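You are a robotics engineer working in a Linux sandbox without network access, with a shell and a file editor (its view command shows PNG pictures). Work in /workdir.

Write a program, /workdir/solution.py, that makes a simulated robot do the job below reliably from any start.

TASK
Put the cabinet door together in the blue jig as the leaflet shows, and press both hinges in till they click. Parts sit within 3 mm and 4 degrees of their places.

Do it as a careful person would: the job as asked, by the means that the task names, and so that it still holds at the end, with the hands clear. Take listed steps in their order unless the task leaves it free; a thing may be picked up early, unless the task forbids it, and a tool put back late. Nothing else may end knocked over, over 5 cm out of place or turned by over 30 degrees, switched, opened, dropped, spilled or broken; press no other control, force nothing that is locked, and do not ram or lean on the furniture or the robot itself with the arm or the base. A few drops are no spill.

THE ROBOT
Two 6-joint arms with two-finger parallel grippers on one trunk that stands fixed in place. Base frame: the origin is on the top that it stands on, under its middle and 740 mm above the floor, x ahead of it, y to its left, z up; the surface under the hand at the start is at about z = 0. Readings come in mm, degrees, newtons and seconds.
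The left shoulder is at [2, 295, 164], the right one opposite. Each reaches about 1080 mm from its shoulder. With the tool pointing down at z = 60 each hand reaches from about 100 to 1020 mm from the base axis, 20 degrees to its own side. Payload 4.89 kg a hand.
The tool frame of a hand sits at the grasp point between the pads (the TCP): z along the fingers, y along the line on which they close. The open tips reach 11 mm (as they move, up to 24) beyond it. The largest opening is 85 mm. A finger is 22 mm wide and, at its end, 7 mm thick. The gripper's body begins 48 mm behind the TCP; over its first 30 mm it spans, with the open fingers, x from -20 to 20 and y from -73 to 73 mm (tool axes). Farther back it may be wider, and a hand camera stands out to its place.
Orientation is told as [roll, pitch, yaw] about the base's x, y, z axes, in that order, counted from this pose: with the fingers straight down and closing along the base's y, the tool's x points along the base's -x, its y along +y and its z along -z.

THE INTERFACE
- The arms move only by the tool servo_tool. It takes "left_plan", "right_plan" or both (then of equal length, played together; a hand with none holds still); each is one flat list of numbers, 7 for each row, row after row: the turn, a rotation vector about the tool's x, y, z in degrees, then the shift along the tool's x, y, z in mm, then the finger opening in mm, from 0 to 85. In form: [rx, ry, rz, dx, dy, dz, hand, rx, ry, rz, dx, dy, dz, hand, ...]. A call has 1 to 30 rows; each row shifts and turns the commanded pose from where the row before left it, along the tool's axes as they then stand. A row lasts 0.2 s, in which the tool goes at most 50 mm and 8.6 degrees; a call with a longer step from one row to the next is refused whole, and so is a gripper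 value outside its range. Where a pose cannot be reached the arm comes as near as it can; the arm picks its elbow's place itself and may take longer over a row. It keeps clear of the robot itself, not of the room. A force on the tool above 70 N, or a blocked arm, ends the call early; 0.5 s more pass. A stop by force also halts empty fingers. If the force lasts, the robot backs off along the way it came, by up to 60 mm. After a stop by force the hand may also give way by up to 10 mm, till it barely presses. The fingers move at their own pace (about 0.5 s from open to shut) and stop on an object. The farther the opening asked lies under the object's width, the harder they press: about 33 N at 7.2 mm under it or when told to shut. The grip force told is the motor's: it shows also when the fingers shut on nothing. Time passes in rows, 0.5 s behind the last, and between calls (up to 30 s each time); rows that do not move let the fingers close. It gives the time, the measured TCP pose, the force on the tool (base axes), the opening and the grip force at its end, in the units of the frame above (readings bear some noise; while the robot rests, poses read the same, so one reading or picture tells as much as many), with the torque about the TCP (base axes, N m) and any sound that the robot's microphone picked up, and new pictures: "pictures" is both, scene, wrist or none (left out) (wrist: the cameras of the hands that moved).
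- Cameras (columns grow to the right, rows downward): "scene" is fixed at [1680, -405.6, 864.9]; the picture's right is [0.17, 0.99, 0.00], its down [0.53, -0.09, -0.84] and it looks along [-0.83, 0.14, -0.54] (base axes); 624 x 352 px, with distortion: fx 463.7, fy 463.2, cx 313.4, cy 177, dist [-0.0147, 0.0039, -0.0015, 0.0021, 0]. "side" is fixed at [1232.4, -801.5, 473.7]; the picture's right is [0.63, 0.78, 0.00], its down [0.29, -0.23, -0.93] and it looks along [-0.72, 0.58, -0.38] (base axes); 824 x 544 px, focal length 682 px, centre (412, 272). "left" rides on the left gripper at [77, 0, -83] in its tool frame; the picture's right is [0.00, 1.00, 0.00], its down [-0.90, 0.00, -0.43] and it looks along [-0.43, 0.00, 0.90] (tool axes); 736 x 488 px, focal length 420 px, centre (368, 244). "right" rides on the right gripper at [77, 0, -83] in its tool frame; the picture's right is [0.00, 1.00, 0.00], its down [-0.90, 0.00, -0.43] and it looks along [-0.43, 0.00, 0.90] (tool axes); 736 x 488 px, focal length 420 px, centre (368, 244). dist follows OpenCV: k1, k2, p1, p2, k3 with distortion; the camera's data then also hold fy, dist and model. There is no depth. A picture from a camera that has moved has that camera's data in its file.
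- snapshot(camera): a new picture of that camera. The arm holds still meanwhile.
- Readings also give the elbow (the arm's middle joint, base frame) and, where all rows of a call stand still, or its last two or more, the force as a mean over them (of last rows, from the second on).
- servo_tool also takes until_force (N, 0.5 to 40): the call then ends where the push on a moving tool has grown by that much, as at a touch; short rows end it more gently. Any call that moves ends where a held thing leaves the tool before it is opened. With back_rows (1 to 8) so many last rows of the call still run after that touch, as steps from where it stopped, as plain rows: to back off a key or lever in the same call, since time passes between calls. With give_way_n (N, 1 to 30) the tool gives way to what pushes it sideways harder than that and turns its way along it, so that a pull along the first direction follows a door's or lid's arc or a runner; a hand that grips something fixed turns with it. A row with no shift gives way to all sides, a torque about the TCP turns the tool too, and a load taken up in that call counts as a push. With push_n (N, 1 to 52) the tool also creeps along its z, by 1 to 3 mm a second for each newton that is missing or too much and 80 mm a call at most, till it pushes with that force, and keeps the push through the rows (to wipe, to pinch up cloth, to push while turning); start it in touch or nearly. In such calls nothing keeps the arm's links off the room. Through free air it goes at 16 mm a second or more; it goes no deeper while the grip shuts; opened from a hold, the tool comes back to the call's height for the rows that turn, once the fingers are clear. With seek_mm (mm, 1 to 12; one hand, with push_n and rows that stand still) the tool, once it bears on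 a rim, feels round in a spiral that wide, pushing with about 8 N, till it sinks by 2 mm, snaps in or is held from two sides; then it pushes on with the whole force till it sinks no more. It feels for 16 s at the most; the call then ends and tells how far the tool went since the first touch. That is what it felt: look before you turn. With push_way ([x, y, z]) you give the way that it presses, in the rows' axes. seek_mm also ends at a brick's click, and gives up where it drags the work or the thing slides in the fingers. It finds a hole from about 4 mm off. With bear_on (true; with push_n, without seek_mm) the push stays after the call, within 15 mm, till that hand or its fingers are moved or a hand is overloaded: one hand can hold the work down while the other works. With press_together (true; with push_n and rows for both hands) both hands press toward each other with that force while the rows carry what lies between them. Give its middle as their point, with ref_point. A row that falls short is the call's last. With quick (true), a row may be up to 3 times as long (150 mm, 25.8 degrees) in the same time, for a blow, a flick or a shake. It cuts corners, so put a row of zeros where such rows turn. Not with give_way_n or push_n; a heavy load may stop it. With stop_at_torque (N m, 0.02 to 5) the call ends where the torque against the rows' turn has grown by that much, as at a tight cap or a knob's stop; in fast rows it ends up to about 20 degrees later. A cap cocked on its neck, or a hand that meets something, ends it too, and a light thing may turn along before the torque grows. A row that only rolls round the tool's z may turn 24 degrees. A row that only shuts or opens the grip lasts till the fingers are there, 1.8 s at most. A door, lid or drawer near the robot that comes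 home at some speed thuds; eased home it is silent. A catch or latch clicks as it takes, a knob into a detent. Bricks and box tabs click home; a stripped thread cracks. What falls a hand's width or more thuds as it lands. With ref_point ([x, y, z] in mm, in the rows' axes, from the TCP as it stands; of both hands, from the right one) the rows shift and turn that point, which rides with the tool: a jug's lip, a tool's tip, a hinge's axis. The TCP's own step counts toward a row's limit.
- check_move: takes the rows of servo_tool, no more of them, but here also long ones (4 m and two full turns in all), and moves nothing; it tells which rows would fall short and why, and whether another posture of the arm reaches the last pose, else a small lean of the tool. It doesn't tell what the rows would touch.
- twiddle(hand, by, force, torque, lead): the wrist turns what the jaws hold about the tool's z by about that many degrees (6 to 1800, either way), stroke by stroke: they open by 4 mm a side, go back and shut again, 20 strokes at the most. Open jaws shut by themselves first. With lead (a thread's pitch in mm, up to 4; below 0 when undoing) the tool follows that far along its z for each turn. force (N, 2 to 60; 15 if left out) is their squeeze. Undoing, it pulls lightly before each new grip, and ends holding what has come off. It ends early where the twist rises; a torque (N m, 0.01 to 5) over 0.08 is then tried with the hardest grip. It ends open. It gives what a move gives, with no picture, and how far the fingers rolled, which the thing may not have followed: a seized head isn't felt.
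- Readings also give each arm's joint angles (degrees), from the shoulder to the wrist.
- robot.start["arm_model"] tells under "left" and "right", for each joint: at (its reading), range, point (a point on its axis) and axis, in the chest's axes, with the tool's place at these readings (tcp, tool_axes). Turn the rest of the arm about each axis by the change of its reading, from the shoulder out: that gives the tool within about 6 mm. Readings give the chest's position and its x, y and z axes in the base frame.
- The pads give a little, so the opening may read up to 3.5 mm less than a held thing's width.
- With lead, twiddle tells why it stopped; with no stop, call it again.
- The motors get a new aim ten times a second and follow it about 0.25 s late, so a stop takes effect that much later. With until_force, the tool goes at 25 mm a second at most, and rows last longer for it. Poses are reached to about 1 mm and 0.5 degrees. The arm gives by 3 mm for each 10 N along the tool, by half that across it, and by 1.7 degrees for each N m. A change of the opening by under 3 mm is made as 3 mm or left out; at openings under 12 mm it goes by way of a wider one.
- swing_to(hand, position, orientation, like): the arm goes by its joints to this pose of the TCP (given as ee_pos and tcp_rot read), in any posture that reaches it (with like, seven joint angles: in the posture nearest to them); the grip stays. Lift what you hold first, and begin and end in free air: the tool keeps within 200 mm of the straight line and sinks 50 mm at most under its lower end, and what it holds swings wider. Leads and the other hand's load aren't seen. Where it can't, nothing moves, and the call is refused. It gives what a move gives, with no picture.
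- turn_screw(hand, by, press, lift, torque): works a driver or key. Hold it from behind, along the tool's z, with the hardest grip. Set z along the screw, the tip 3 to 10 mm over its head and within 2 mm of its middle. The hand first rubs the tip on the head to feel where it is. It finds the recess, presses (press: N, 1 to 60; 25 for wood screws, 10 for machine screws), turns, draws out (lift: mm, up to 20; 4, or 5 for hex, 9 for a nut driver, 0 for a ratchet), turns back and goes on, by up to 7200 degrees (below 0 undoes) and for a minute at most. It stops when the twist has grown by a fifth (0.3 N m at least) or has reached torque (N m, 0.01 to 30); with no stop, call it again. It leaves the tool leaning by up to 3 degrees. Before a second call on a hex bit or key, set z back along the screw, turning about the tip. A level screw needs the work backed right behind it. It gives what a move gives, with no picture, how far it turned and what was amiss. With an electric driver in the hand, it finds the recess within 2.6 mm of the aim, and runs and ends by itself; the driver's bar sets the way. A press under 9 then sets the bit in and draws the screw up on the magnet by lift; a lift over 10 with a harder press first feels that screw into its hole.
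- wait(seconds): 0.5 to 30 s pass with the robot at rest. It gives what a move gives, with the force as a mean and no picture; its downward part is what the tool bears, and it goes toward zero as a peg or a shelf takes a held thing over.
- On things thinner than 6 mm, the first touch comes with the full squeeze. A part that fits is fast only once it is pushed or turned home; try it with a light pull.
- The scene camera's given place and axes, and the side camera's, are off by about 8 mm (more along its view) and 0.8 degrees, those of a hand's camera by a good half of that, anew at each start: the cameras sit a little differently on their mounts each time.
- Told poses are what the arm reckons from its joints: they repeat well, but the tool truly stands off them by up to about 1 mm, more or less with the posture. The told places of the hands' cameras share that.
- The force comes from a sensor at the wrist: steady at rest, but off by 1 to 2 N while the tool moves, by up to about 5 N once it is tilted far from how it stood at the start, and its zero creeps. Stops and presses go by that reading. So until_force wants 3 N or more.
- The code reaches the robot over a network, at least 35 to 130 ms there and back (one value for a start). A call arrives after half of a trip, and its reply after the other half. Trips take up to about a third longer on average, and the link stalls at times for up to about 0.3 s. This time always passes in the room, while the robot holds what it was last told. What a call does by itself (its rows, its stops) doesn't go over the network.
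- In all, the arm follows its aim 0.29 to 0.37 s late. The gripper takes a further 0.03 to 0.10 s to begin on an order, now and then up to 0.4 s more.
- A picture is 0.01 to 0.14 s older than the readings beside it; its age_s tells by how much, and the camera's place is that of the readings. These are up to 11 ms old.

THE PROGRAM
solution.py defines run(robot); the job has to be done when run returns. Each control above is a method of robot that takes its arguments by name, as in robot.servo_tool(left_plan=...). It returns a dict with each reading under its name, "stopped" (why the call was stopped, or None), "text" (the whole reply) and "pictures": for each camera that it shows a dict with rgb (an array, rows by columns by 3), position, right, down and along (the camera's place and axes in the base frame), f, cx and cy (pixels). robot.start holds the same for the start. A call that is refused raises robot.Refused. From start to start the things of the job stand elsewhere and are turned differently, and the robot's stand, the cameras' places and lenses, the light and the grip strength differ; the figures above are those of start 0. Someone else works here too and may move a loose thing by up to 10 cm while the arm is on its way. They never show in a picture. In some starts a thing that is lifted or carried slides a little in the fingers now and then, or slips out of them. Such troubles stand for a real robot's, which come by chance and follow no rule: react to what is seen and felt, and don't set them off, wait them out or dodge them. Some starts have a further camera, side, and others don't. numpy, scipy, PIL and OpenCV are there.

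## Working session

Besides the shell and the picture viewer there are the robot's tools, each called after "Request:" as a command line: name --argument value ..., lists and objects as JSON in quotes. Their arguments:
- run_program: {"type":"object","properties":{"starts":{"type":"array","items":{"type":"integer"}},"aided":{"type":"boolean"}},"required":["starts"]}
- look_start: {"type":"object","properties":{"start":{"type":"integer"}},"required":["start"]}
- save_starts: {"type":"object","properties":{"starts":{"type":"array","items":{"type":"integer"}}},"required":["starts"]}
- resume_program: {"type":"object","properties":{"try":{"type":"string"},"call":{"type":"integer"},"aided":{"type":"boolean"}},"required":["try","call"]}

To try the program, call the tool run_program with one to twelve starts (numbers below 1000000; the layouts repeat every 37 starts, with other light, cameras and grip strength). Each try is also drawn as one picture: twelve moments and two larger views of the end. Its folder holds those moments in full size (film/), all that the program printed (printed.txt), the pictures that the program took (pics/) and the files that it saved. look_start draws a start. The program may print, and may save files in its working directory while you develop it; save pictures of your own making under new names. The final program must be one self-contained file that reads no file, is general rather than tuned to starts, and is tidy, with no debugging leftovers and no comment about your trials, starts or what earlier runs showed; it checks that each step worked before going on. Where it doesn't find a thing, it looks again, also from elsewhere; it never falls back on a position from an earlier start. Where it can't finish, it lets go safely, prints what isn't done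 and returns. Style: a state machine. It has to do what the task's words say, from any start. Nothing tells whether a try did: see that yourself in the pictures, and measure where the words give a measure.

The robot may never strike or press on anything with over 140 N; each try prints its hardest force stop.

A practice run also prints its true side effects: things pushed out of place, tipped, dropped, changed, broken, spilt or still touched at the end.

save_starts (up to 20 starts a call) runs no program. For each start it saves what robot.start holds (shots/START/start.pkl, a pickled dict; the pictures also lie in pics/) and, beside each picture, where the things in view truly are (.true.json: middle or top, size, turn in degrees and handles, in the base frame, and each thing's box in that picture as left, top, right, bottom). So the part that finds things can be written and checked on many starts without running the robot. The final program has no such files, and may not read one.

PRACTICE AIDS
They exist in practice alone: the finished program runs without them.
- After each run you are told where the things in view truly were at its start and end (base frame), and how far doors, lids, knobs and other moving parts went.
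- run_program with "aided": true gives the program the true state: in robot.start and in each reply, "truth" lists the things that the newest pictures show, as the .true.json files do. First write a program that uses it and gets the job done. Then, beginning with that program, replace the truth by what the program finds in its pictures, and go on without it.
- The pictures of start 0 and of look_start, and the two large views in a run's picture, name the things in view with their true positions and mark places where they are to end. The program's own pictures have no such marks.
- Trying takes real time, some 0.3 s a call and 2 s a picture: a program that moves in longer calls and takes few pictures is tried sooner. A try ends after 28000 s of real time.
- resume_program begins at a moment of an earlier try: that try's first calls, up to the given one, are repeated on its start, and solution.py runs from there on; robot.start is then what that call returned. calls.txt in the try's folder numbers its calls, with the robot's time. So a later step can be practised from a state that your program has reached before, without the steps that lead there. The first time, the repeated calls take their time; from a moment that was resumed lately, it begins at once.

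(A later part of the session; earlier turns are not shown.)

```bash
cd /workdir; cat src/p7_job.py
```

```text
# ---------------------------------------------------------------- the job

class Place:
    """Where a part belongs (kit frame), and how it gets there.

    It goes by the gates (offsets), and then along its way into a mouth that is so deep.
    """

    def __init__(self, kind, T, gates, mouth, way=-Z):
        self.kind, self.pose, self.gates, self.mouth, self.way = kind, T, np.array(gates, float), mouth, way
        self.part, self.clicked = None, False
        self.short = 1.5 * (kind == 'hinge')        # a hinge stands proud till it is pressed


ALIKE = {kind: [np.eye(4)] + [turn(axis, 180) for axis in turns] for kind, turns in     # turns that change nothing
         {'plain stile': [Z], 'bored stile': [], 'rail': [X], 'panel': [X, Y, Z], 'hinge': []}.items()}
SETTLED = np.array([1.0] * 3 + [0.6] * 3)
# Views: the hand, its eye, what it looks at, and the picture's downward direction (kit frame).
OVERVIEW = [('left', (450, -30, 400), (370, -30, 0), X), ('left', (190, -230, 400), (200, -70, 30), -Y),
            ('left', (340, -130, 430), (340, -100, 0), -Y), ('left', (330, 60, 400), (320, 30, 0), -Y),
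            ('right', (-40, -70, 470), (-40, -70, 0), -Y), ('right', (-270, -90, 420), (-320, -110, 0), -Y),
            ('right', (-330, -90, 400), (-370, -50, 0), -X), ('right', (60, -40, 470), (30, -20, 0), X - Y)]
DOOR_VIEWS = [('left', (170, -180, 330), (10, 40, 160), -Z), ('right', (-120, -150, 400), (-10, 40, 170), -Z)]


class Job:
    """The state machine: each state does one thing and names the next one."""

    def __init__(self, robot):
        self.cell = Cell(robot)
        self.cell.parts = [Thing(kind) for kind in ('panel', 'plain stile', 'plain stile', 'rail', 'rail', 'hinge', 'hinge')]
        self.worker, self.watcher = self.cell.arms['right'], self.cell.arms['left']
        self.lower = Place('plain stile', shift(0, DOOR_Y, 52.5), [(0, -24, 128), (0, -3, 107), (0, -0.5, 33)], 28)
        self.rails = [Place('rail', shift(s * 121.6, DOOR_Y, 134) @ turn(Z, 90 - 90 * s),
                            [(-s * 30, -10, 40), (-s * 1.5, -0.3, 13)], 8.6) for s in SIDES]
        self.panel = Place('panel', shift(0, DOOR_Y, 133), [(0, -22, 150), (0, 0, 129)], 124)
        self.upper = Place('bored stile', shift(0, DOOR_Y, 215.5), [(0, -26, 36), (0, -0.5, 13)], 8.6)
        self.hinges = [Place('hinge', axes(-Y, Z, (s * BORE_X, DOOR_Y - 9.5, 215.5 + BORE_Z)),
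                             [(0, -45, 0), (0, -15.5, 0)], 11.5, Y) for s in SIDES]
        self.leaflet = [[self.lower], self.rails, [self.panel], [self.upper], self.hinges]
        # To be taken anew, a rail can stand midway in the stile's groove, and the panel in its clips.
        self.stands = [Place('rail', shift(0, DOOR_Y, 134) @ turn(Z, yaw), [(0, -10, 40), (0, 0, 13)], 8.6)
                       for yaw in (0, 180)] + [Place('panel', PANEL_CLIPS, [(0, 0, 50), (0, 0, 27)], 22)]
        self.part = self.target = self.place = None     # the part at hand, its place, and where it goes now
        self.grip = self.next_grip = self.then = None   # how it is held, and the state that follows its carrying
        self.alike, self.trail = np.eye(4), []
        self.setbacks, self.in_doubt = 0, True

    def run(self):
        state, troubles = self.survey, 0
        for _ in range(400):
            note('STATE', state.__name__, self.cell.readings['time_s'], CALLS[0]), dump(self, state.__name__)  #D
            try:
                state = state()
            except Trouble as trouble:
                print(f'{state.__name__}: {trouble}')
                state, troubles = self.recover, troubles + 1
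            if state is None or troubles > MOST_TROUBLES:
                break
        self.finish()

    def again(self, state, reason):
        """Names a state to go back to, but only a few times in a row."""
        self.setbacks += 1
        note('again', reason)  #D
        if self.setbacks > 4:
            raise Trouble(reason)
        return state

    # ---- what is known

    @property
    def places(self):
        return sum(self.leaflet, [])

    @property
    def fitted(self):
        return [place.part for place in self.places if place.part]

    def loose(self, kind=None):
        return [p for p in self.cell.parts if p not in self.fitted and kind in (None, p.kind)]

    def goal(self, place):
        """The pose for a place, taking in how the parts stand that it joins."""
        kit = self.cell.kit.pose
        if place in self.hinges and self.upper.part:
            return self.upper.part.pose @ inv(self.upper.pose) @ place.pose
        if place.kind == 'rail' and self.lower.part:
            stile = inv(kit) @ self.lower.part.pose
            aside = stile[1, 3] + stile[1, 0] / stile[0, 0] * place.pose[0, 3] - DOOR_Y
            return kit @ shift(0, aside, 0) @ place.pose
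        if place in (self.panel, self.upper) and all(rail.part for rail in self.rails):
            left, right = (moved(inv(kit) @ rail.part.pose, np.array([[-19, 0, 57.0]]))[0] for rail in self.rails)
            middle, yaw = (left + right) / 2, np.degrees(np.arctan2(*(right - left)[1::-1]))
            return kit @ shift(middle[0] * (place is self.panel), middle[1], place.pose[2, 3]) @ turn(Z, yaw)
        return kit @ place.pose

    def goals(self, place):
        gates = place.gates @ self.cell.kit.pose[:3, :3].T
        return [(self.goal(place) @ alike, gates) for alike in ALIKE[place.kind]]

    def nearest_alike(self, part, place):
        return min(ALIKE[part.kind], key=lambda alike: gap(self.goal(place) @ alike, part.pose)[1])

    def sits(self, part, place):
        """Whether the part is in this place, with a margin to what the task allows."""
        T = self.goal(place) if place in self.hinges else self.cell.kit.pose @ place.pose
        distance, angle = gap(T @ self.nearest_alike(part, place), part.pose)
        return distance < 2.3 + 2 * place.short and angle < 3 + 2 * place.short

    def tool_at(self, offset):
        """The tool's pose that puts the held part at this offset from where it is going."""
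        return shift(self.cell.kit.pose[:3, :3] @ offset) @ self.goal(self.place) @ self.alike @ inv(self.worker.grasp)

    def off(self):  #D
        step = to_step(inv(self.goal(self.place) @ self.alike) @ self.part.pose).reshape(2, 3)  #D
        return (step @ (inv(self.cell.kit.pose) @ self.goal(self.place) @ self.alike)[:3, :3].T).ravel()  #D
  #D
    def lying_in(self, poses, shape, depth, but):
        """A loose part that a shape at one of these poses would enter by more than this depth."""
        points = moved(np.array(poses), shape.skin)
        return next((p for p in self.loose() if p is not but and p.solids.distance(points).min() < -depth), None)

    def lying_on(self, part):
        return self.lying_in([shift(0, 0, h) @ part.pose for h in (8, 16, 28)], part.shape, 3, part)

    # ---- looking

    def look_round(self, wishes):
        views = []
        for hand, *where in wishes:
            self.cell.park(self.cell.arms[other(hand)])
            views.append(self.cell.look_from(self.cell.arms[hand], *map(np.array, where)))
        return [view for view in views if view]

    def is_there(self, part, views, slack=1.5 * SETTLED):
        """Whether new pictures show the part where it is thought to be, or can't show it."""
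        cell, seen = self.cell, Thing(part.kind, part.pose, slack)
        others = cell.things([part])
        align(views, [seen], [8, 6, 4, 3, 3], hiding=others, wobble=len(views) == 1)
        credible = is_credible(seen, [Clues(view, cell.kit, others[1:], part.middle) for view in views], others)
        note('there', part.kind, seen.support, seen.seen, seen.cover, to_step(inv(part.pose) @ seen.pose))  #D
        if not credible: shot(cell, views[:3], 'there', seen)  #D
        return credible or seen.seen < 60

    def fit_door(self, views, held=()):
        """Fits the jig and the parts in it to new pictures."""
        cell = self.cell
        for part in self.fitted:
            part.slack = SETTLED
        things = [cell.kit, *self.fitted, *held]
        align(views, things, [5, 4, 4, 3, 3, 2, 2], hiding=cell.things(things)[1:], wobble=True)

    def review_door(self, views):
        """Strikes off the parts that have left their places, from the top down to the first that bears."""
        self.fit_door(views)
        for step in self.leaflet[::-1]:
            for place in step:
                if place.part and not (self.sits(place.part, place) and self.is_there(place.part, views)):
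                    place.part, place.clicked = None, False
            if any(place.part for place in step):
                return

    def find_parts(self, views):
        """Finds the loose parts, first where they were and then anywhere; gives those that aren't found."""
        cell = self.cell
        for finder in (refit, search):
            for part in self.loose():
                if (part.pose is None) == (finder is search):
                    found = finder(part if finder is refit else part.kind, views, cell.kit, cell.things([part])[1:])
                    part.pose = found.pose if found else None
        missing = [f'a {part.kind}' for part in cell.parts if part.pose is None]
        if not missing and len(self.loose('plain stile')) == 2 and not self.find_bores(views):
            return ['the bores']
        return missing

    def find_bores(self, views):
        cell, guesses = self.cell, []
        for stile, axis in itertools.product(self.loose('plain stile'), (X, Y)):
            plain, bored = (Thing(kind, T, SETTLED / 10) for kind, T in
                            (('plain stile', stile.pose), ('bored stile', stile.pose @ turn(axis, 180))))
            for thing in (plain, bored):
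                align(views, [thing], [2], hiding=cell.things([stile]))
            guesses.append((bored.evidence - plain.evidence, stile, bored))
        note('bores', np.array([g[0] for g in guesses]))  #D
        gain, stile, bored = max(guesses, key=lambda guess: guess[0])
        if gain > 15:
            cell.parts[cell.parts.index(stile)] = bored
        return gain > 15

    def measure(self, count, focus=None, ahead=()):
        """Measures the held part against the jig and the parts in it, from the hand and from aside.

        ahead are the tool poses that the watching arm has to leave free.
        """
        cell, arm, part = self.cell, self.worker, self.part
        slack = np.array([6, 6, 6, 1, 1, 1.0])
        slack[self.grip.axis::3] = 1.5, 5
        others, views = cell.things([part]), [cell.view(arm.hand)]
        before = part.pose  #D
        for count in (count, 1, 2):
            with arm.supposed(arm.tool, *ahead):
                views += cell.look_at(self.watcher, part, count, focus, 0.1)
            poses = [part.pose] + slid_poses(part, arm.tool, views, cell.kit, others[1:])
            fits = [Thing(part.kind, T, slack) for T in poses]
            for fit in fits:
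                align(views, [fit], [5, 4, 3, 3, 2, 2], hiding=others)
            part.pose, part.slack = max(fits, key=lambda fit: fit.support - 0.06 * (fit is not fits[0])).pose, slack
            self.fit_door(views, [part])
            note('measured', to_step(inv(before) @ part.pose), 'sup', part.support, int(part.seen), 'kit', cell.kit.support)  #D
            shot(cell, views, 'measure', part)  #D
            if part.support > 0.6 and len(views) > 1:
                arm.grasp = inv(arm.tool) @ part.pose
                return
        raise Trouble(f'the {part.kind} is not made out in the hand')

    def measure_for_place(self, count):
        """Measures the held part, above all its leading end."""
        depth = moved(inv(self.cell.kit.pose) @ self.part.pose, self.part.shape.corners) @ self.place.way
        home = self.tool_at(np.zeros(3))
        self.measure(count, self.part.shape.corners[depth > depth.max() - 10],
                     [self.tool_at(self.place.gates[-1]), home, home @ shift(0, 0, -BACKING[-1])])

    # ---- leading a held part

    def lead(self, target, way, home=False):
        """Leads the held part step by step to a tool pose, yielding sideways to what guides it.

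        Tells whether it got there.  A part that is going home is led on till it bears.
        """
        arm = self.worker
        rest = arm.probe(arm.aim)
        length = left = (target - arm.tool)[:3, 3] @ way
        step, aside, checks = 3.0, np.zeros(3), 0
        while checks < 4 and not arm.stopped:
            force, torque = arm.probe(shift(way * min(step, left + 1.5 * home) + aside) @ arm.aim) - rest
            left, push, twist = (target - arm.tool)[:3, 3] @ way, -force @ way, abs(torque @ arm.tool[:3, 1])
            R = self.cell.kit.pose[:3, :3]  #D
            note('lead', self.off(), force @ R, torque @ R)  #D
            if left < 1 and (push > 2.5 or left < -1 or not home):
                return True
            aside = force + way * push
            aside = np.clip((aside - np.clip(aside, -0.6, 0.6)) / 4, -0.6, 0.6)
            step = 3.0 if length - left < 16 else np.clip(left - 12, 3, 20)
            if push > 7 or twist > 0.2:
                step, checks = (-1.0, 1.5)[checks % 2], checks + 1
        return False

    def retrace(self):
        """Takes the held part back by the gates that it has passed."""
        while self.trail:
            self.worker.feel(self.trail.pop(), 15, 4)

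    # ---- states

    def survey(self):
        """Finds the kit, fits the cameras' seats to it, and finds all parts."""
        cell, kit = self.cell, self.cell.kit
        if kit.pose is None:
            pictures = cell.robot.start['pictures']
            kit.pose = spot_kit([cell.view(camera, pictures[camera]) for camera in pictures if camera != 'side'])
        cell.unknown = Solids.around([box((-520, 520), (-220, 170), (0, 150)),
                                      box((-200, 200), (0, 140), (0, 250))]).at(kit.pose)
        views = self.look_round(sorted(OVERVIEW + DOOR_VIEWS * bool(self.fitted), key=lambda wish: wish[0]))
        if len(views) < 3:
            raise Trouble('the arms do not get over the board')
        if not self.fitted:
            kit.pose = spot_kit(views)
        kit.slack = np.array([30, 30, 2, 0.1, 0.1, 3])
        align(views, [kit], np.repeat([16, 12, 8, 6, 5, 3, 2], 3), cell.mounts, self.fitted, wobble=True)
        kit.slack = None
        note('kit', to_step(kit.pose), kit.support, [to_step(m) for m in cell.mounts.values()])  #D
        if kit.support < 0.5:
            raise Trouble('the board with the jig is not found')
        self.review_door(views)
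        missing = self.find_parts(views)
        for _ in range(2):
            if missing:
                note('missing', missing)  #D
                targets = np.c_[np.linspace(450, -450, 6), RNG.uniform(-150, 150, 6), np.zeros(6)]
                views += self.look_round((HANDS[int(at[0] < 0)], at + RNG.normal(0, 70, 3) * (1, 1, 0) + 340 * Z, at, -Y)
                                         for at in targets)
                self.fit_door(views)
                missing = self.find_parts(views)
        shot(cell, views, 'survey')  #D
        if missing:
            raise Trouble(f'not found: {", ".join(missing)}')
        for part in cell.parts:
            part.slack = SETTLED
        align(views, cell.things(), [3, 3, 3, 2, 2], cell.mounts, wobble=True)
        for place in self.places:
            for part in self.loose(place.kind):
                if not place.part and self.sits(part, place):
                    place.part, part.pose = part, part.pose @ self.nearest_alike(part, place)
        cell.unknown, self.in_doubt = None, False
        [tell(cell, p) for p in cell.parts]  #D
        return self.choose

    def choose(self):
        """Picks the next place by the leaflet and the part for it, or a part that has to make way first."""
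        cell = self.cell
        self.worker, self.watcher, self.setbacks = cell.arms['right'], cell.arms['left'], 0
        cell.park(self.watcher)
        if self.in_doubt:
            return self.survey
        if any(place.part and not place.clicked for place in self.hinges):
            return self.press
        places = next(filter(None, ([place for place in step if not place.part] for step in self.leaflet)), None)
        if not places:
            return self.check
        parts = self.loose(places[0].kind)
        merits = np.zeros((len(parts), len(places)))
        if len(parts) > 1:
            for i, part in enumerate(parts):
                taking = takeable(cell, self.worker, part, GRIPS[part.kind])
                merits[i] = [best_merit(placeable(cell, self.worker, part, taking, self.goals(place))) for place in places]
            merits = merits * 1.1 + merits[::-1, ::-1] - [[50 * bool(self.lying_on(part))] for part in parts]
        i, k = np.unravel_index(merits.argmax(), merits.shape)
        self.part, self.target = parts[i], places[k]
        T, gates = self.goals(self.target)[0]
        way = [shift(gate) @ T for gate in [*gates, gates[-1] / 2, np.zeros(3)]]
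        hindrance = self.lying_on(self.part) or self.lying_in(way, self.part.shape, -2, self.part)
        if hindrance:
            self.part, self.target = self.lying_on(hindrance) or hindrance, None
        note('choose', self.part.kind, merits.ravel(), self.target and self.target.pose[:3, 3])  #D
        return self.locate

    def locate(self):
        """Looks closely at the part from two sides."""
        cell, part = self.cell, self.part
        views, known = cell.look_at(self.worker, part, 2), cell.things([part])[1:]
        found = views and refit(part, views, cell.kit, known)
        shot(cell, views, 'locate', found or part)  #D
        if found:
            part.pose = found.pose
            tell(cell, found)  #D
            return self.plan
        found = views and search(part.kind, views[-1:], cell.kit, known, part.middle)
        if not found:
            raise Trouble(f'the {part.kind} is not where it was')
        part.pose = found.pose
        tell(cell, found)  #D
        return self.again(self.locate, f'the {part.kind} is not made out')

    def plan(self):
        """Finds a grip that brings the part to its place, or else to where it can be taken for that."""
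        cell, part = self.cell, self.part
        for _ in HANDS:
            with self.watcher.supposed(PARKED[self.watcher.hand]):
                taking = takeable(cell, self.worker, part, GRIPS[part.kind])
                self.grip = taking and next(filter(None, self.options(taking)), None)
            if self.grip:
                grip = self.grip  #D
                note('plan', self.worker.hand, self.then.__name__, grip.merits, grip.openings, grip.tools[:3, 3], grip.tools[:3, 2], grip.tools[:3, 0], to_step(inv(cell.kit.pose) @ grip.goal[0]))  #D
                cell.park(self.watcher)
                return self.take
            self.worker, self.watcher = self.watcher, self.worker
        neighbour = self.lying_in([part.pose], part.shape, -35, part)
        if not neighbour or not self.target:
            raise Trouble(f'no grip is found for the {part.kind}')
        self.part, self.target = neighbour, None
        return self.locate

    def options(self, taking):
        """Grips for the part, one for each thing that can be done with it; sets what follows its carrying."""
        cell, arm, part = self.cell, self.worker, self.part
        goals = self.goals(self.target) if self.target else []
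        stands = [s for s in self.stands if s.kind == part.kind and gap(part.pose, self.goal(s))[0] > 10]
        self.then = self.line_up
        for self.place in [self.target, *stands] if self.target else stands * (part.kind == 'panel'):
            yield first_feasible(cell, arm, part, placeable(cell, arm, part, taking, self.goals(self.place)))
        self.then = self.lay_down
        yield first_feasible(cell, arm, part, layable(cell, arm, part, taking, goals))
        self.then, self.place = self.hand_over, self.target
        for grip, self.next_grip in meetings(cell, arm, self.watcher, part, taking, goals)[:10]:
            yield grip if is_feasible(cell, arm, part, grip) else None

    def take(self):
        cell, arm, part = self.cell, self.worker, self.part
        tool = part.pose @ self.grip.tools
        arm.grip(self.grip.openings)
        arm.travel(tool @ shift(0, 0, -BACKING[-1]))
        if not self.is_there(part, [cell.view(arm.hand)]):
            return self.again(self.locate, f'the {part.kind} has moved')
        if not arm.feel(tool, 8, 3) or not self.is_there(part, [cell.view(arm.hand)]):
            note('not arrived', arm.stopped, to_step(inv(tool) @ arm.tool))  #D
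            arm.slide(tool @ shift(0, 0, -BACKING[-1]))
            return self.again(self.locate, f'the fingers do not get round the {part.kind}')
        arm.settle(tool)
        arm.grip(0)
        note('gripped', arm.opening, arm.force, to_step(inv(tool) @ arm.tool))  #D
        if abs(arm.opening + 1 - self.grip.width) > 3:
            arm.grip(max(self.grip.openings, arm.opening + 6))
            arm.withdraw()
            return self.again(self.locate, f'the fingers do not close on the {part.kind}')
        arm.held, arm.grasp, arm.width = part, inv(arm.tool) @ part.pose, arm.opening
        if self.watcher.held:
            self.watcher.let_go()
            cell.park(self.watcher)
        elif not arm.feel(shift(0, 0, LIFT) @ arm.aim, 20, 4):
            arm.slide(tool, 3)
            arm.let_go()
            raise Trouble(f'the {part.kind} does not come free')
        note('lifted', arm.opening, arm.force)  #D
        return self.carry

    def carry(self):
        T, gates = self.grip.goal
        self.worker.travel(shift(gates[0]) @ T @ inv(self.worker.grasp))
        self.setbacks = 0
        return self.then

    def hand_over(self):
        """The watching hand takes the part from the working one, and goes on with it."""
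        self.measure(2)
        self.worker.settle(self.grip.goal[0] @ inv(self.worker.grasp))
        self.worker, self.watcher, self.grip, self.then = self.watcher, self.worker, self.next_grip, self.line_up
        return self.take

    def lay_down(self):
        arm = self.worker
        arm.feel(shift(0, 0, -LIFT - 8) @ arm.aim, 4, 3)
        note('laid', to_step(inv(self.grip.goal[0]) @ self.part.pose), arm.stopped)  #D
        arm.let_go()
        self.part.pose = self.grip.goal[0]
        return self.choose

    def line_up(self):
        """Takes the part from gate to gate, and measures it at each."""
        cell, arm, part, gates = self.cell, self.worker, self.part, self.place.gates
        self.alike = self.nearest_alike(part, self.place)
        for i, gate in enumerate(gates):
            if i and not self.lead(self.tool_at(gate), unit((self.tool_at(gate) - arm.tool)[:3, 3])):
                self.retrace()
                return self.again(self.line_up, f'the {part.kind} meets something on its way')
            self.measure_for_place(2 if i == len(gates) - 1 else 1)
            with self.watcher.supposed(PARKED[self.watcher.hand]):
                stations = [self.tool_at(offset)[None] for offset in (*gates, np.zeros(3))]
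                if room(cell.space(arm, None, [part], NO_LOAD), stations, -1.5, 0)[0] < -1.5:
                    raise Trouble(f'the {part.kind} has slid too far in the fingers')
            arm.settle(self.tool_at(gate), 0.4)
            self.trail.append(arm.aim)
            note('gate', i, self.off())  #D
        return self.insert

    def insert(self):
        arm, place = self.worker, self.place
        way = self.cell.kit.pose[:3, :3] @ place.way
        nudge = np.cross(place.way, RNG.normal(size=3)) * 0.25 * self.setbacks
        mouth = self.tool_at(nudge - place.way * (place.mouth + 1.5))
        if arm.feel(mouth):
            arm.settle(mouth, 0.4)
        self.lead(self.tool_at(nudge - place.way * place.short), way, True)
        self.measure_for_place(1)
        note('seated', self.off())  #D
        distance, angle = gap(self.tool_at(-place.way * place.short) @ arm.grasp, self.part.pose)
        if distance > 1.8 or angle > 2 + place.short:
            self.retrace()
            return self.again(self.line_up, f'the {self.part.kind} does not go home')
        self.trail = []
        return self.release

    def release(self):
        cell, part, place = self.cell, self.part, self.place
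        self.worker.let_go()
        part.slack = SETTLED
        views = [cell.view(hand) for hand in HANDS]
        self.fit_door(views, [part])
        note('released', self.off(), part.support)  #D
        shot(self.cell, views, 'released', self.part)  #D
        if part.support < 0.5 or not self.sits(part, place):
            raise Trouble(f'the {part.kind} has not stayed in its place')
        if place is self.target:
            place.part, part.pose = part, part.pose @ self.alike
        cell.park(self.watcher)
        return self.locate if self.target and not place.part else self.choose

    def press(self):
        """Squeezes a hinge's wing and the stile between the fingers till the hinge clicks."""
        cell, arm = self.cell, self.worker
        place = next(place for place in self.hinges if place.part and not place.clicked)
        tools = pliers(cell, arm, place.part, self.goal(place))
        if not len(tools):
            raise Trouble('the fingers do not get at the hinge')
        tool = tools[self.setbacks % len(tools)]
        arm.grip(PLIERS_OPENING)
        arm.travel(tool @ shift(0, 0, -BACKING[-1]))
        if arm.feel(tool, 6, 3):
            rest, closing = arm.probe(arm.aim)[0], tool[:3, 1]
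            for opening in (24, 20, 0):
                arm.grip(opening)
                arm.probe(shift(closing * ((arm.force - rest) @ closing) / 8) @ arm.aim)
                note('squeeze', arm.opening, arm.reading('gripper_force'), arm.force - rest, cell.clicks)  #D
            place.clicked = cell.clicks > sum(hinge.clicked for hinge in self.hinges)
            arm.grip(PLIERS_OPENING)
        arm.withdraw()
        if not place.clicked:
            return self.again(self.press, 'the hinge does not click')
        place.part.pose = self.goal(place)
        return self.choose

    def check(self):
        """Looks at the finished door."""
        views = self.look_round(DOOR_VIEWS)
        self.review_door(views)
        shot(self.cell, views, 'check')  #D
        [tell(self.cell, p) for p in self.cell.parts]  #D
        if self.loose():
            raise Trouble('the door is not as it should be')
        return None

    def recover(self):
        """After a step that went wrong: frees the hands, so that everything can be looked at anew."""
        cell, self.in_doubt = self.cell, True
        if self.watcher.held:
            self.worker, self.watcher = self.watcher, self.worker
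        for arm in (self.watcher, self.worker):
            if not arm.held and cell.space(arm).clearance(arm.joints)[0] < 15:
                arm.grip(arm.opening + 14)
                arm.withdraw()
        cell.park(self.watcher)
        if not self.worker.held:
            self.trail = []
            return self.survey
        self.retrace()
        return self.set_aside

    def set_aside(self):
        """Finds a place to put the held part down as it is held."""
        cell, arm, part = self.cell, self.worker, self.worker.held
        held = [Grips(self.grip.axis, arm.width, inv(arm.grasp)[None], np.zeros(1))]
        self.part, self.target, self.place = part, None, self.stands[-1]
        if part.kind == 'panel':
            choice, self.then = placeable(cell, arm, part, held, self.goals(self.place)), self.line_up
        else:
            choice, self.then = layable(cell, arm, part, held), self.lay_down
        for self.grip in ranked(choice)[:10]:
            T, gates = self.grip.goal
            if cell.space(arm).route(arm.tool, shift(gates[0]) @ T @ self.grip.tools) is not None:
                return self.carry
        raise Trouble(f'no place is found to put the {part.kind} down')

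    def finish(self):
        """Lets go safely, takes the hands clear, and tells what is not done."""
        for arm in self.cell.arms.values():
            with contextlib.suppress(Trouble):
                if arm.held:
                    arm.feel(shift(0, 0, -arm.tool[2, 3]) @ arm.aim, 4, 4)
                    arm.let_go()
            with contextlib.suppress(Trouble):
                self.cell.park(arm)
        for place in self.places:
            if not place.part:
                print(f'Not done: a {place.kind} is not in its place.')
            elif place in self.hinges and not place.clicked:
                print('Not done: a hinge has not clicked.')


MOST_TROUBLES = 3


def run(robot):
    Job(robot).run()
```

```bash
cd /workdir; cat src/p3_robot.py src/p5_arm.py
```

```text
# ---------------------------------------------------------------- the robot's build

HANDS = ('left', 'right')
DOWN = np.diag([-1.0, 1, -1, 1])
MIRROR = np.diag([1.0, -1, 1, 1])
CAMERA = axes((-0.4288, 0, 0.9034), Y, (77, 0, -83))
UPPER_ARM, FOREARM, SIDESTEP, WRIST, TOOL = 425.0, 392.0, 134.0, 100.0, 242.0
# Joint ranges, narrowed to one posture that stays off the singular ones.
JOINT_LOW = np.array([-120, -60, 6, -64, 12, -173.0])
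JOINT_HIGH = np.array([120, 108, 160, 254, 168, 173.0])
JOINT_SPARE = np.array([4, 4, 8, 4, 4, 5.0])    # what a pose to work in keeps from their ends
PARKED = {'left': shift(400, 440, 400) @ DOWN, 'right': shift(400, -440, 400) @ DOWN}
TRUNK = np.array([(0, 0, z, 75.0) for z in range(0, 900, 60)])


def other(hand):
    return HANDS[hand == 'left']


def tip_reach(opening):
    """How far the finger tips stand beyond the TCP."""
    return np.sqrt(57.15 ** 2 - (opening / 2 - 5.2) ** 2) - 32.7


def gripper_clouds(opening):
    y, z = opening / 2, tip_reach(opening)
    clouds = [prism(0, (-19, 19), [(-20, -48), (20, -48), (44, -82), (38, -102), (-38, -102), (-44, -82)])]
    for s in SIDES:
        clouds += [box((-11, 11), (s * y, s * (y + 7.3)), (z - 37.5, z)),
                   box((-8, 8), (s * (y + 7), s * (y + 13.5)), (z - 38, z - 6)),
                   prism(0, (-19, 19), [(s * (y + 1), z - 38), (s * (y + 14), z - 38), (s * (y + 32), z - 45),
                                        (s * (65 + opening / 10), -72), (s * 40, -88), (s * 7, -80)])]
    return clouds


def gripper_balls(opening):
    """Balls (place, radius) that fill the gripper and its camera, in the tool's frame."""
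    y, z = opening / 2, tip_reach(opening)
    balls = [(0, 0, -h, 42) for h in (120, 150, 180)] + [(84, 0, -99, 24), (55, 0, -114, 13), (-41, 0, -101, 28)]
    for s in SIDES:
        balls += [(x, s * (y + 3.6), z - h, 3.7) for x in (-7.5, 0, 7.5) for h in (3.3, 9, 16, 24, 33)]
        balls += [(x, s * (y + 9.5), z - h, 4.3) for x in (-4, 4) for h in (10, 17, 24, 31)]
        inner = np.linspace((y + 7.5, z - 44), (13, -72), 4)
        outer = np.linspace((y + 23, z - 51), (57 + opening / 10, -70), 4)
        balls += [(x, s * a, b, 8.5) for x in (-11, 11) for a, b in np.vstack([inner, outer])]
        balls += [(0, s * 8, -66, 19), (0, s * 30, -84, 21)]
    return np.array(balls, float)


class Linkage:
    """The kinematics of one arm; the left one is the right one's mirror image."""

    def __init__(self, hand, start):
        self.flip = MIRROR if hand == 'left' else np.eye(4)
        foot = np.add(start['chest position'], start['arm_model'][hand]['point'][0])
        self.base = self.flip[:3, :3] @ foot

    def _frames(self, q):
        q = np.atleast_2d(q)
        turret = shift(self.base) @ turn(Z, q[:, 0])
        upper = turret @ turn(Y, q[:, 1])
        fore = upper @ shift(0, 0, UPPER_ARM) @ turn(Y, q[:, 2])
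        wrist = fore @ shift(0, SIDESTEP, FOREARM) @ turn(Y, -q[:, 3])
        tool = wrist @ shift(WRIST, 0, 0) @ turn(X, 90 - q[:, 4]) @ turn(Z, -q[:, 5]) @ DOWN @ shift(0, 0, TOOL)
        return turret, upper, fore, wrist, tool

    def tool(self, q):
        return self.flip @ self._frames(q)[-1] @ self.flip

    def balls(self, q):
        """Balls that fill the links: foot 4, upper arm 10, forearm 12, wrist 8."""
        links = ([(0, 0, -110, 70), (0, 0, -50, 66), (0, 0, 15, 66), (0, 70, 0, 64)],
                 [(0, 138, h, 50) for h in range(70, 360, 56)]
                 + [(0, 150, 0, 70), (0, 150, UPPER_ARM, 70), (0, 80, UPPER_ARM, 62), (0, 20, UPPER_ARM, 62)],
                 [(0, 7, h, 44) for h in range(55, 360, 38)] + [(0, y, FOREARM, 46) for y in (-22, 15, 55, 95)],
                 [(x, 0, 0, 46) for x in (-25, 10, 45, 75)],
                 [(0, 0, -h, 45) for h in (210, 240, 260, 275)])
        rows = []
        for T, link in zip(self._frames(q), map(np.array, links)):
            places = moved(self.flip @ T, link[:, :3])
            rows.append(np.concatenate([places, np.broadcast_to(link[:, 3:], places.shape[:2] + (1,))], -1))
        return np.concatenate(rows, 1)

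    def joints(self, T, spare=0):
        """Joint angles for tool poses; a row of NaN where there are none."""
        T = (self.flip @ T @ self.flip).reshape(-1, 4, 4)
        w = T[:, :3, 3] - TOOL * T[:, :3, 2] - self.base
        with np.errstate(invalid='ignore'):
            reach = np.hypot(w[:, 0], w[:, 1])
            q0 = np.arctan2(w[:, 1], w[:, 0]) - np.arcsin(SIDESTEP / reach)
            M = turn(Z, -np.degrees(np.nan_to_num(q0))) @ T @ DOWN
            pitch = np.arctan2(M[:, 0, 2], M[:, 2, 2])
            x = np.sqrt(reach ** 2 - SIDESTEP ** 2) - WRIST * np.cos(pitch)
            z = w[:, 2] + WRIST * np.sin(pitch)
            q2 = np.arccos((x * x + z * z - UPPER_ARM ** 2 - FOREARM ** 2) / (2 * UPPER_ARM * FOREARM))
            q1 = np.arctan2(x, z) - np.arctan2(FOREARM * np.sin(q2), UPPER_ARM + FOREARM * np.cos(q2))
            q = np.degrees(np.c_[q0, q1, q2, q1 + q2 - pitch, np.arccos(np.clip(-M[:, 1, 2], -1, 1)),
                                 -np.arctan2(M[:, 1, 0], M[:, 1, 1])])
        q[:, 3] = (q[:, 3] + 90) % 360 - 90
        q[~((q >= JOINT_LOW + spare) & (q <= JOINT_HIGH - spare)).all(1)] = np.nan
        return q


def ball_gap(a, b):
    """The least gap between two sets of balls, for each row of the first."""
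    apart = np.linalg.norm(a[..., :, None, :3] - b[..., None, :, :3], axis=-1)
    return (apart - a[..., :, None, 3] - b[..., None, :, 3]).min((-1, -2))


class Space:
    """The room that one arm has among the things and beside the other arm."""

    LINK_MARGIN = 6.0

    def __init__(self, linkage, solids, neighbour, opening, load=None, kit=None):
        self.linkage, self.solids, self.kit = linkage, solids, kit
        self.neighbour = np.vstack([neighbour, TRUNK])
        self.hand = gripper_balls(opening)
        self.load = np.zeros((0, 4)) if load is None else np.c_[load, np.zeros(len(load))]

    def clearance(self, q):
        """The least gap to anything for each row of joint angles; -99 for a row of NaN."""
        q = np.atleast_2d(q)
        gaps = np.full(len(q), -99.0)
        valid = ~np.isnan(q).any(1)
        if not valid.any():
            return gaps
        links, T = self.linkage.balls(q[valid]), self.linkage.tool(q[valid])
        ridden = np.vstack([self.hand, self.load])
        hand = np.concatenate([moved(T, ridden[:, :3]), np.tile(ridden[:, 3:], (len(T), 1, 1))], -1)
        free = np.concatenate([links[:, 4:] + [0, 0, 0, self.LINK_MARGIN], hand], 1)
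        things = (self.solids.distance(free[..., :3]) - free[..., 3]).min(1)
        coarse = np.concatenate([links[:, 4:], hand[:, :6], hand[:, 6::4]], 1)
        apart = np.array([(cdist(balls[:, :3], self.neighbour[:, :3]) - self.neighbour[:, 3]).min(1)
                          for balls in coarse.swapaxes(0, 1)]).T
        robot = np.min([(apart - coarse[..., 3]).min(1), ball_gap(coarse[:, 18:], links[:, :14]),
                        ball_gap(coarse[:, 30:], links[:, 14:23])], 0)
        gaps[valid] = np.minimum(things, np.where(robot > 22, np.inf, robot - 22))
        if len(self.load) and self.kit is not None:
            middle = moved(inv(self.kit) @ T, self.load[:, :3].mean(0)[None])[:, 0]
            gaps[np.flatnonzero(valid)[middle[:, 1] < -215]] = -99
        return gaps

    def line(self, A, B):
        """Joint angles along the tool's straight way from A to B, or None."""
        distance, angle = gap(A, B)
        q = self.linkage.joints(between(A, B, np.linspace(0, 1, 2 + int(max(distance / 6, angle / 2)))))
        return None if np.isnan(q).any() or abs(np.diff(q, axis=0)).max() > 20 else q

    @staticmethod
    def sweep(a, b):
        return np.linspace(a, b, 2 + int(np.max(abs(b - a) / [0.7, 0.7, 0.8, 2, 2, 4])))

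    def is_free(self, path, margin):
        return (path is not None and self.clearance(path[::8]).min() >= margin
                and self.clearance(path).min() >= margin)

    def crossings(self, A, B):
        """Ways from A to B: straight, straight with the wrist unwinding, and by the joints."""
        yield self.line(A, B)
        a, b = self.linkage.joints(np.stack([A, B]))
        if not np.isnan(a + b).any():
            sweep = self.sweep(a, b)
            T = self.linkage.tool(sweep)
            T[:, :3, 3] = np.linspace(A[:3, 3], B[:3, 3], len(T))
            q = self.linkage.joints(T)
            if not np.isnan(q).any() and abs(np.diff(q, axis=0)).max() < 20:
                yield q
            yield sweep

    def route(self, A, B, margin=12.0):
        """A free way between two tool poses, as low as it can be, or None."""
        ends = self.linkage.joints(np.stack([A, B]), -JOINT_SPARE / 2).clip(JOINT_LOW + 0.1, JOINT_HIGH - 0.1)
        if np.isnan(ends).any():
            return None
        A, B = self.linkage.tool(ends)
        tight = np.minimum(self.clearance(ends) - 1, margin)
        low, high = sorted([A[2, 3], B[2, 3]])
        for level in [0] + [z for z in np.arange(low + 30, 460, 35) if z > high - 200]:
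            over_a, over_b = (shift(0, 0, max(level - T[2, 3], 0)) @ T for T in (A, B))
            up, down = self.line(A, over_a), self.line(over_b, B)
            if self.is_free(up, tight[0]) and self.is_free(down, tight[1]):
                need = min(margin, *(self.clearance(np.stack([up[-1], down[0]])) - 1)) if level == 0 else margin
                for across in self.crossings(over_a, over_b):
                    if self.is_free(across, need):
                        return np.vstack([up, across, down])
        return self.wander(*ends, tight.min())

    def wander(self, a, b, margin):
        """A free way by the joints over one or two random stops, or None."""
        middle = (a + b) / 2 - [0, 12, 5, 0, 0, 0]
        stops = np.clip(middle + RNG.normal(size=(150, 6)) * [22, 18, 22, 35, 25, 50], JOINT_LOW, JOINT_HIGH)
        stops = stops[self.clearance(stops) > margin + 10]
        stops = stops[np.argsort((abs(stops - a) + abs(stops - b)).sum(1))][:40]
        from_a, to_b = [], []
        for q in stops:
            if self.is_free(self.sweep(a, q), margin):
                from_a.append(q)
            if self.is_free(self.sweep(q, b), margin):
                to_b.append(q)
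        pairs = sorted(itertools.product(from_a, to_b), key=lambda pair: abs(pair[0] - pair[1]).sum())
        for p, q in pairs[:30]:
            if self.is_free(self.sweep(p, q), margin):
                return np.vstack([self.sweep(a, p), self.sweep(p, q), self.sweep(q, b)])
        return None


# ---------------------------------------------------------------- moving

class Trouble(Exception):
    """A step did not work."""


class Arm:
    """One arm with its gripper and camera."""

    def __init__(self, cell, hand):
        self.cell, self.hand = cell, hand
        self.linkage = Linkage(hand, cell.robot.start)
        self.aim = self.tool            # the commanded pose
        self.asked = 85.0               # the commanded opening
        self.held = self.grasp = self.width = None      # the part, its pose in the tool's frame, the opening
        self.stopped, self.claims = None, ()

    def reading(self, name):
        return np.array(self.cell.readings[f'{self.hand}_{name}'], float)

    @property
    def tool(self):
        turned = Rotation.from_euler('xyz', self.reading('tcp_rot'), degrees=True)
        return pose(turned.as_matrix(), self.reading('ee_pos')) @ DOWN

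    @property
    def opening(self):
        return float(np.clip(self.reading('opening'), 0, 85))

    @property
    def force(self):
        return self.reading('ft_force')

    @property
    def joints(self):
        return np.delete(self.reading('joint angles'), 2)

    def balls(self, T=None):
        """Balls that fill the arm as it stands, or with its tool at this pose."""
        q, T = (self.joints, self.tool) if T is None else (self.linkage.joints(T), T)
        hand = gripper_balls(self.opening)
        links = np.zeros((0, 4)) if np.isnan(q).any() else self.linkage.balls(q)[0]
        return np.vstack([links, np.c_[moved(T, hand[:, :3]), hand[:, 3]]])

    @contextlib.contextmanager
    def supposed(self, *tools):
        """Lets the other arm plan as if this one stood at these tool poses."""
        self.claims = tools
        try:
            yield
        finally:
            self.claims = ()

    def play(self, poses, **options):
        """One call that leads the commanded pose through these poses, a row for each."""
        chain = np.concatenate([self.aim[None], poses])
        steps = to_step(inv(chain[:-1]) @ chain[1:])
        rows = np.c_[steps[:, 3:], steps[:, :3], np.full(len(steps), self.asked)]
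        reply = self.cell.call('servo_tool', **{f'{self.hand}_plan': rows.ravel().tolist()}, **options)
        self.stopped = reply['stopped'] or next((key for key in reply if 'out of reach' in key), None)
        self.aim = self.tool if self.stopped else poses[-1]
        if self.stopped and "row's line" in self.stopped:
            line = np.concatenate([between(a, b, np.linspace(0, 1, 21)) for a, b in zip(chain, chain[1:])])
            self.aim = line[np.add(*gap(line, self.tool)).argmin()]
        if self.held:
            self.held.pose = self.tool @ self.grasp
            if self.opening < self.width - 4:
                lost, self.held = self.held, None
                raise Trouble(f'the {lost.kind} slipped in the {self.hand} hand')
        return not self.stopped

    def follow(self, way, pace, turn_pace, **options):
        """Goes through closely spaced poses, easing in and out; the paces are per row."""
        way = np.concatenate([self.aim[None], way])
        distance, angle = gap(way[:-1], way[1:])
        done = np.r_[0, np.cumsum(np.maximum(distance / pace, angle / turn_pace) + 1e-6)]
        legs = int(np.ceil(done[-1] / 25))
        length = done[-1] / legs
        count = int(np.ceil(length)) + (4 if pace > 5 else 0)
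        speeds = np.minimum(np.minimum(np.arange(1, count + 1), np.arange(count, 0, -1)), 4 if pace > 5 else 1)
        for leg in range(legs):
            marks = np.interp((leg + np.cumsum(speeds) / speeds.sum()) * length, done, np.arange(len(way)))
            before = np.minimum(marks.astype(int), len(way) - 2)
            poses = np.stack([between(way[i], way[i + 1], m - i) for i, m in zip(before, marks)])
            if not self.play(poses, **options):
                return False
        return True

    def slide(self, T, pace=10.0, **options):
        """Goes straight to a pose; tells whether it got there unstopped."""
        return self.follow(between(self.aim, T, np.linspace(0, 1, 9)[1:]), pace, min(pace / 2, 6), **options)

    def feel(self, T, force=6.0, pace=2.0):
        """Goes slowly to a pose, stopping at a touch; tells whether it got there."""
        return self.slide(T, pace, until_force=force)

    def probe(self, T):
        """Goes a short way and rests; gives the force and the torque on the tool there."""
        rows = 1 + int(gap(self.aim, T)[0] / 3)
        self.play(between(self.aim, T, np.minimum(np.arange(1, rows + 4) / rows, 1)))
        return np.array([self.force, self.reading('ft_torque')])

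    def settle(self, T, within=0.9):
        """In free air: takes up what the measured pose is off by."""
        for _ in range(2):
            distance, angle = gap(self.tool, T)
            if distance < within and angle < 0.35:
                return
            self.aim = self.tool
            self.slide(T)

    def grip(self, opening):
        self.asked = float(np.clip(opening, 0, 85))
        self.play(np.stack([self.aim] * 4))

    def let_go(self):
        self.held = None
        self.grip(self.opening + 14)
        self.withdraw()

    def withdraw(self):
        self.feel(self.aim @ shift(0, 0, -BACKING[-1]), 10, 5)

    def travel(self, T, way=None):
        """Goes to a pose by a free way."""
        if way is None:
            way = self.cell.space(self).route(self.tool, T)
        if way is None:
            raise Trouble(f'no free way for the {self.hand} arm')
        poses = self.linkage.tool(way)
        poses[:, :3, 3] += T[:3, 3] - poses[-1, :3, 3]
        if not self.follow(poses[1:], *((28, 6) if self.held else (42, 7.5))):
            raise Trouble(f'the {self.hand} arm did not get through: {self.stopped}')
        self.settle(T, 1.5)


class Cell:
    """The robot and what it knows of the things around it."""

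    def __init__(self, robot):
        self.robot, self.readings = robot, robot.start
        self.arms = {hand: Arm(self, hand) for hand in HANDS}
        self.mounts = {hand: np.eye(4) for hand in HANDS}
        self.kit = Thing('kit')
        self.parts = []
        self.unknown = None             # the space of things that are not found yet
        self.clicks = 0

    def call(self, control, **arguments):
        try:
            self.readings = getattr(self.robot, control)(**arguments)
        except self.robot.Refused as refusal:
            raise Trouble(f'{control} was refused: {refusal}')
        self.clicks += any(sound in str(self.readings.get('heard')) for sound in ('snap', 'click'))
        return self.readings

    def things(self, without=()):
        return [self.kit] + [p for p in self.parts if p.pose is not None and p not in without]

    def space(self, arm, opening=None, without=(), load=None):
        """The room for an arm, with what it holds or with the given points as its load."""
        fixed = (TABLE + LEAFLET_SPACE).at(self.kit.pose)
        if self.unknown:
            fixed = fixed + self.unknown
        if load is None and arm.held:
            load = moved(arm.grasp, load_points(arm.held))
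        solids = solids_of(self.things((arm.held, *without)), fixed)
        mate = self.arms[other(arm.hand)]
        neighbour = np.vstack([mate.balls(T) for T in mate.claims or [None]])
        return Space(arm.linkage, solids, neighbour, arm.opening if opening is None else opening, load, self.kit.pose)

    def blockers(self, camera):
        """The camera's own fingers, in its frame, and balls for the rest of the robot."""
        balls = np.vstack([arm.balls() for arm in self.arms.values() if arm.hand != camera])
        if camera not in HANDS:
            return None, balls
        arm = self.arms[camera]
        fingers = Solids.around(gripper_clouds(arm.opening)).at(inv(CAMERA @ self.mounts[camera]))
        return fingers, np.vstack([balls, arm.balls()[:26]])

    def view(self, camera, picture=None):
        picture = picture or self.robot.snapshot(camera=camera)['pictures'][camera]
        return View(picture, camera, self.mounts.get(camera, np.eye(4)), *self.blockers(camera))

    def first_view(self, arm, tools):
        """A picture from the first of these tool poses that the arm gets to; None if there is none."""
        space = self.space(arm)
        for T in tools[:6]:
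            way = space.route(arm.tool, T)
            if way is not None:
                arm.travel(T, way)
                return self.view(arm.hand)
        return None

    def look_from(self, arm, eye, target, down):
        """A picture from the free pose nearest to the wished one (kit frame)."""
        spread = np.linspace(0, 1, 400)[:, None]
        eyes = np.add(eye, RNG.normal(size=(400, 3)) * spread * 70)
        downs = down + RNG.normal(size=(400, 3)) * spread * 0.5
        along = unit(target - eyes)
        tools = self.kit.pose @ axes(along, np.cross(downs, along), eyes) @ inv(CAMERA)
        return self.first_view(arm, tools[self.space(arm).clearance(arm.linkage.joints(tools, JOINT_SPARE)) > 20])

    def look_at(self, arm, thing, count, focus=None, steepest=0.6, nearest=205):
        """Pictures of a thing, each from where it adds most to what the ones before tell about its pose."""
        views = []
        for _ in range(count):
            view = self.first_view(arm, self.viewpoints(arm, thing, views, focus, steepest, nearest))
            views += [view] if view else []
        return views

    def viewpoints(self, arm, thing, earlier, focus, steepest, nearest):
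        points = thing.shape.corners if focus is None else focus
        target = moved(thing.pose, points).mean(0)
        away = unit(RNG.normal(size=(5000, 3)))
        away = away[away[:, 2] > steepest]
        eyes = target + away * (nearest + RNG.exponential(60, (len(away), 1)))
        cameras = axes(-away, RNG.normal(size=away.shape), eyes) @ turn(X, -9)
        tools = cameras @ inv(CAMERA)
        q = arm.linkage.joints(tools, JOINT_SPARE)
        effort = abs(q - arm.joints) @ [1, 1, 1, 0.5, 0.5, 0.4]
        some = np.argsort(effort)[:500]
        some = some[self.space(arm).clearance(q[some]) > 22]
        some = RNG.permutation(some[:200])[:90]

        solids, like = solids_of(self.things()), self.robot.start['pictures'][arm.hand]
        known = np.diag(FREE ** -2) + sum(view.knowledge(thing, solids) for view in earlier)
        levers = np.concatenate([np.broadcast_to(np.eye(3), (len(points), 3, 3)),
                                 np.radians(np.cross(points[:, None], np.eye(3)))], 2).reshape(-1, 6)
        fingers, balls = self.blockers(arm.hand)
        costs = []
        for i in some:
            sight = Sight(cameras[i], (like['f'], like['cx'], like['cy']), like['rgb'].shape[1::-1], fingers, balls[:-26])
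            doubt = np.linalg.inv(known + sight.knowledge(thing, solids))
            costs.append(np.log(((levers @ doubt) * levers).sum()) + effort[i] / 400)
        return tools[some[np.argsort(costs)]]

    def park(self, arm):
        """Takes an arm out of the other one's way."""
        if gap(arm.tool, PARKED[arm.hand])[0] > 10:
            arm.travel(PARKED[arm.hand])
```

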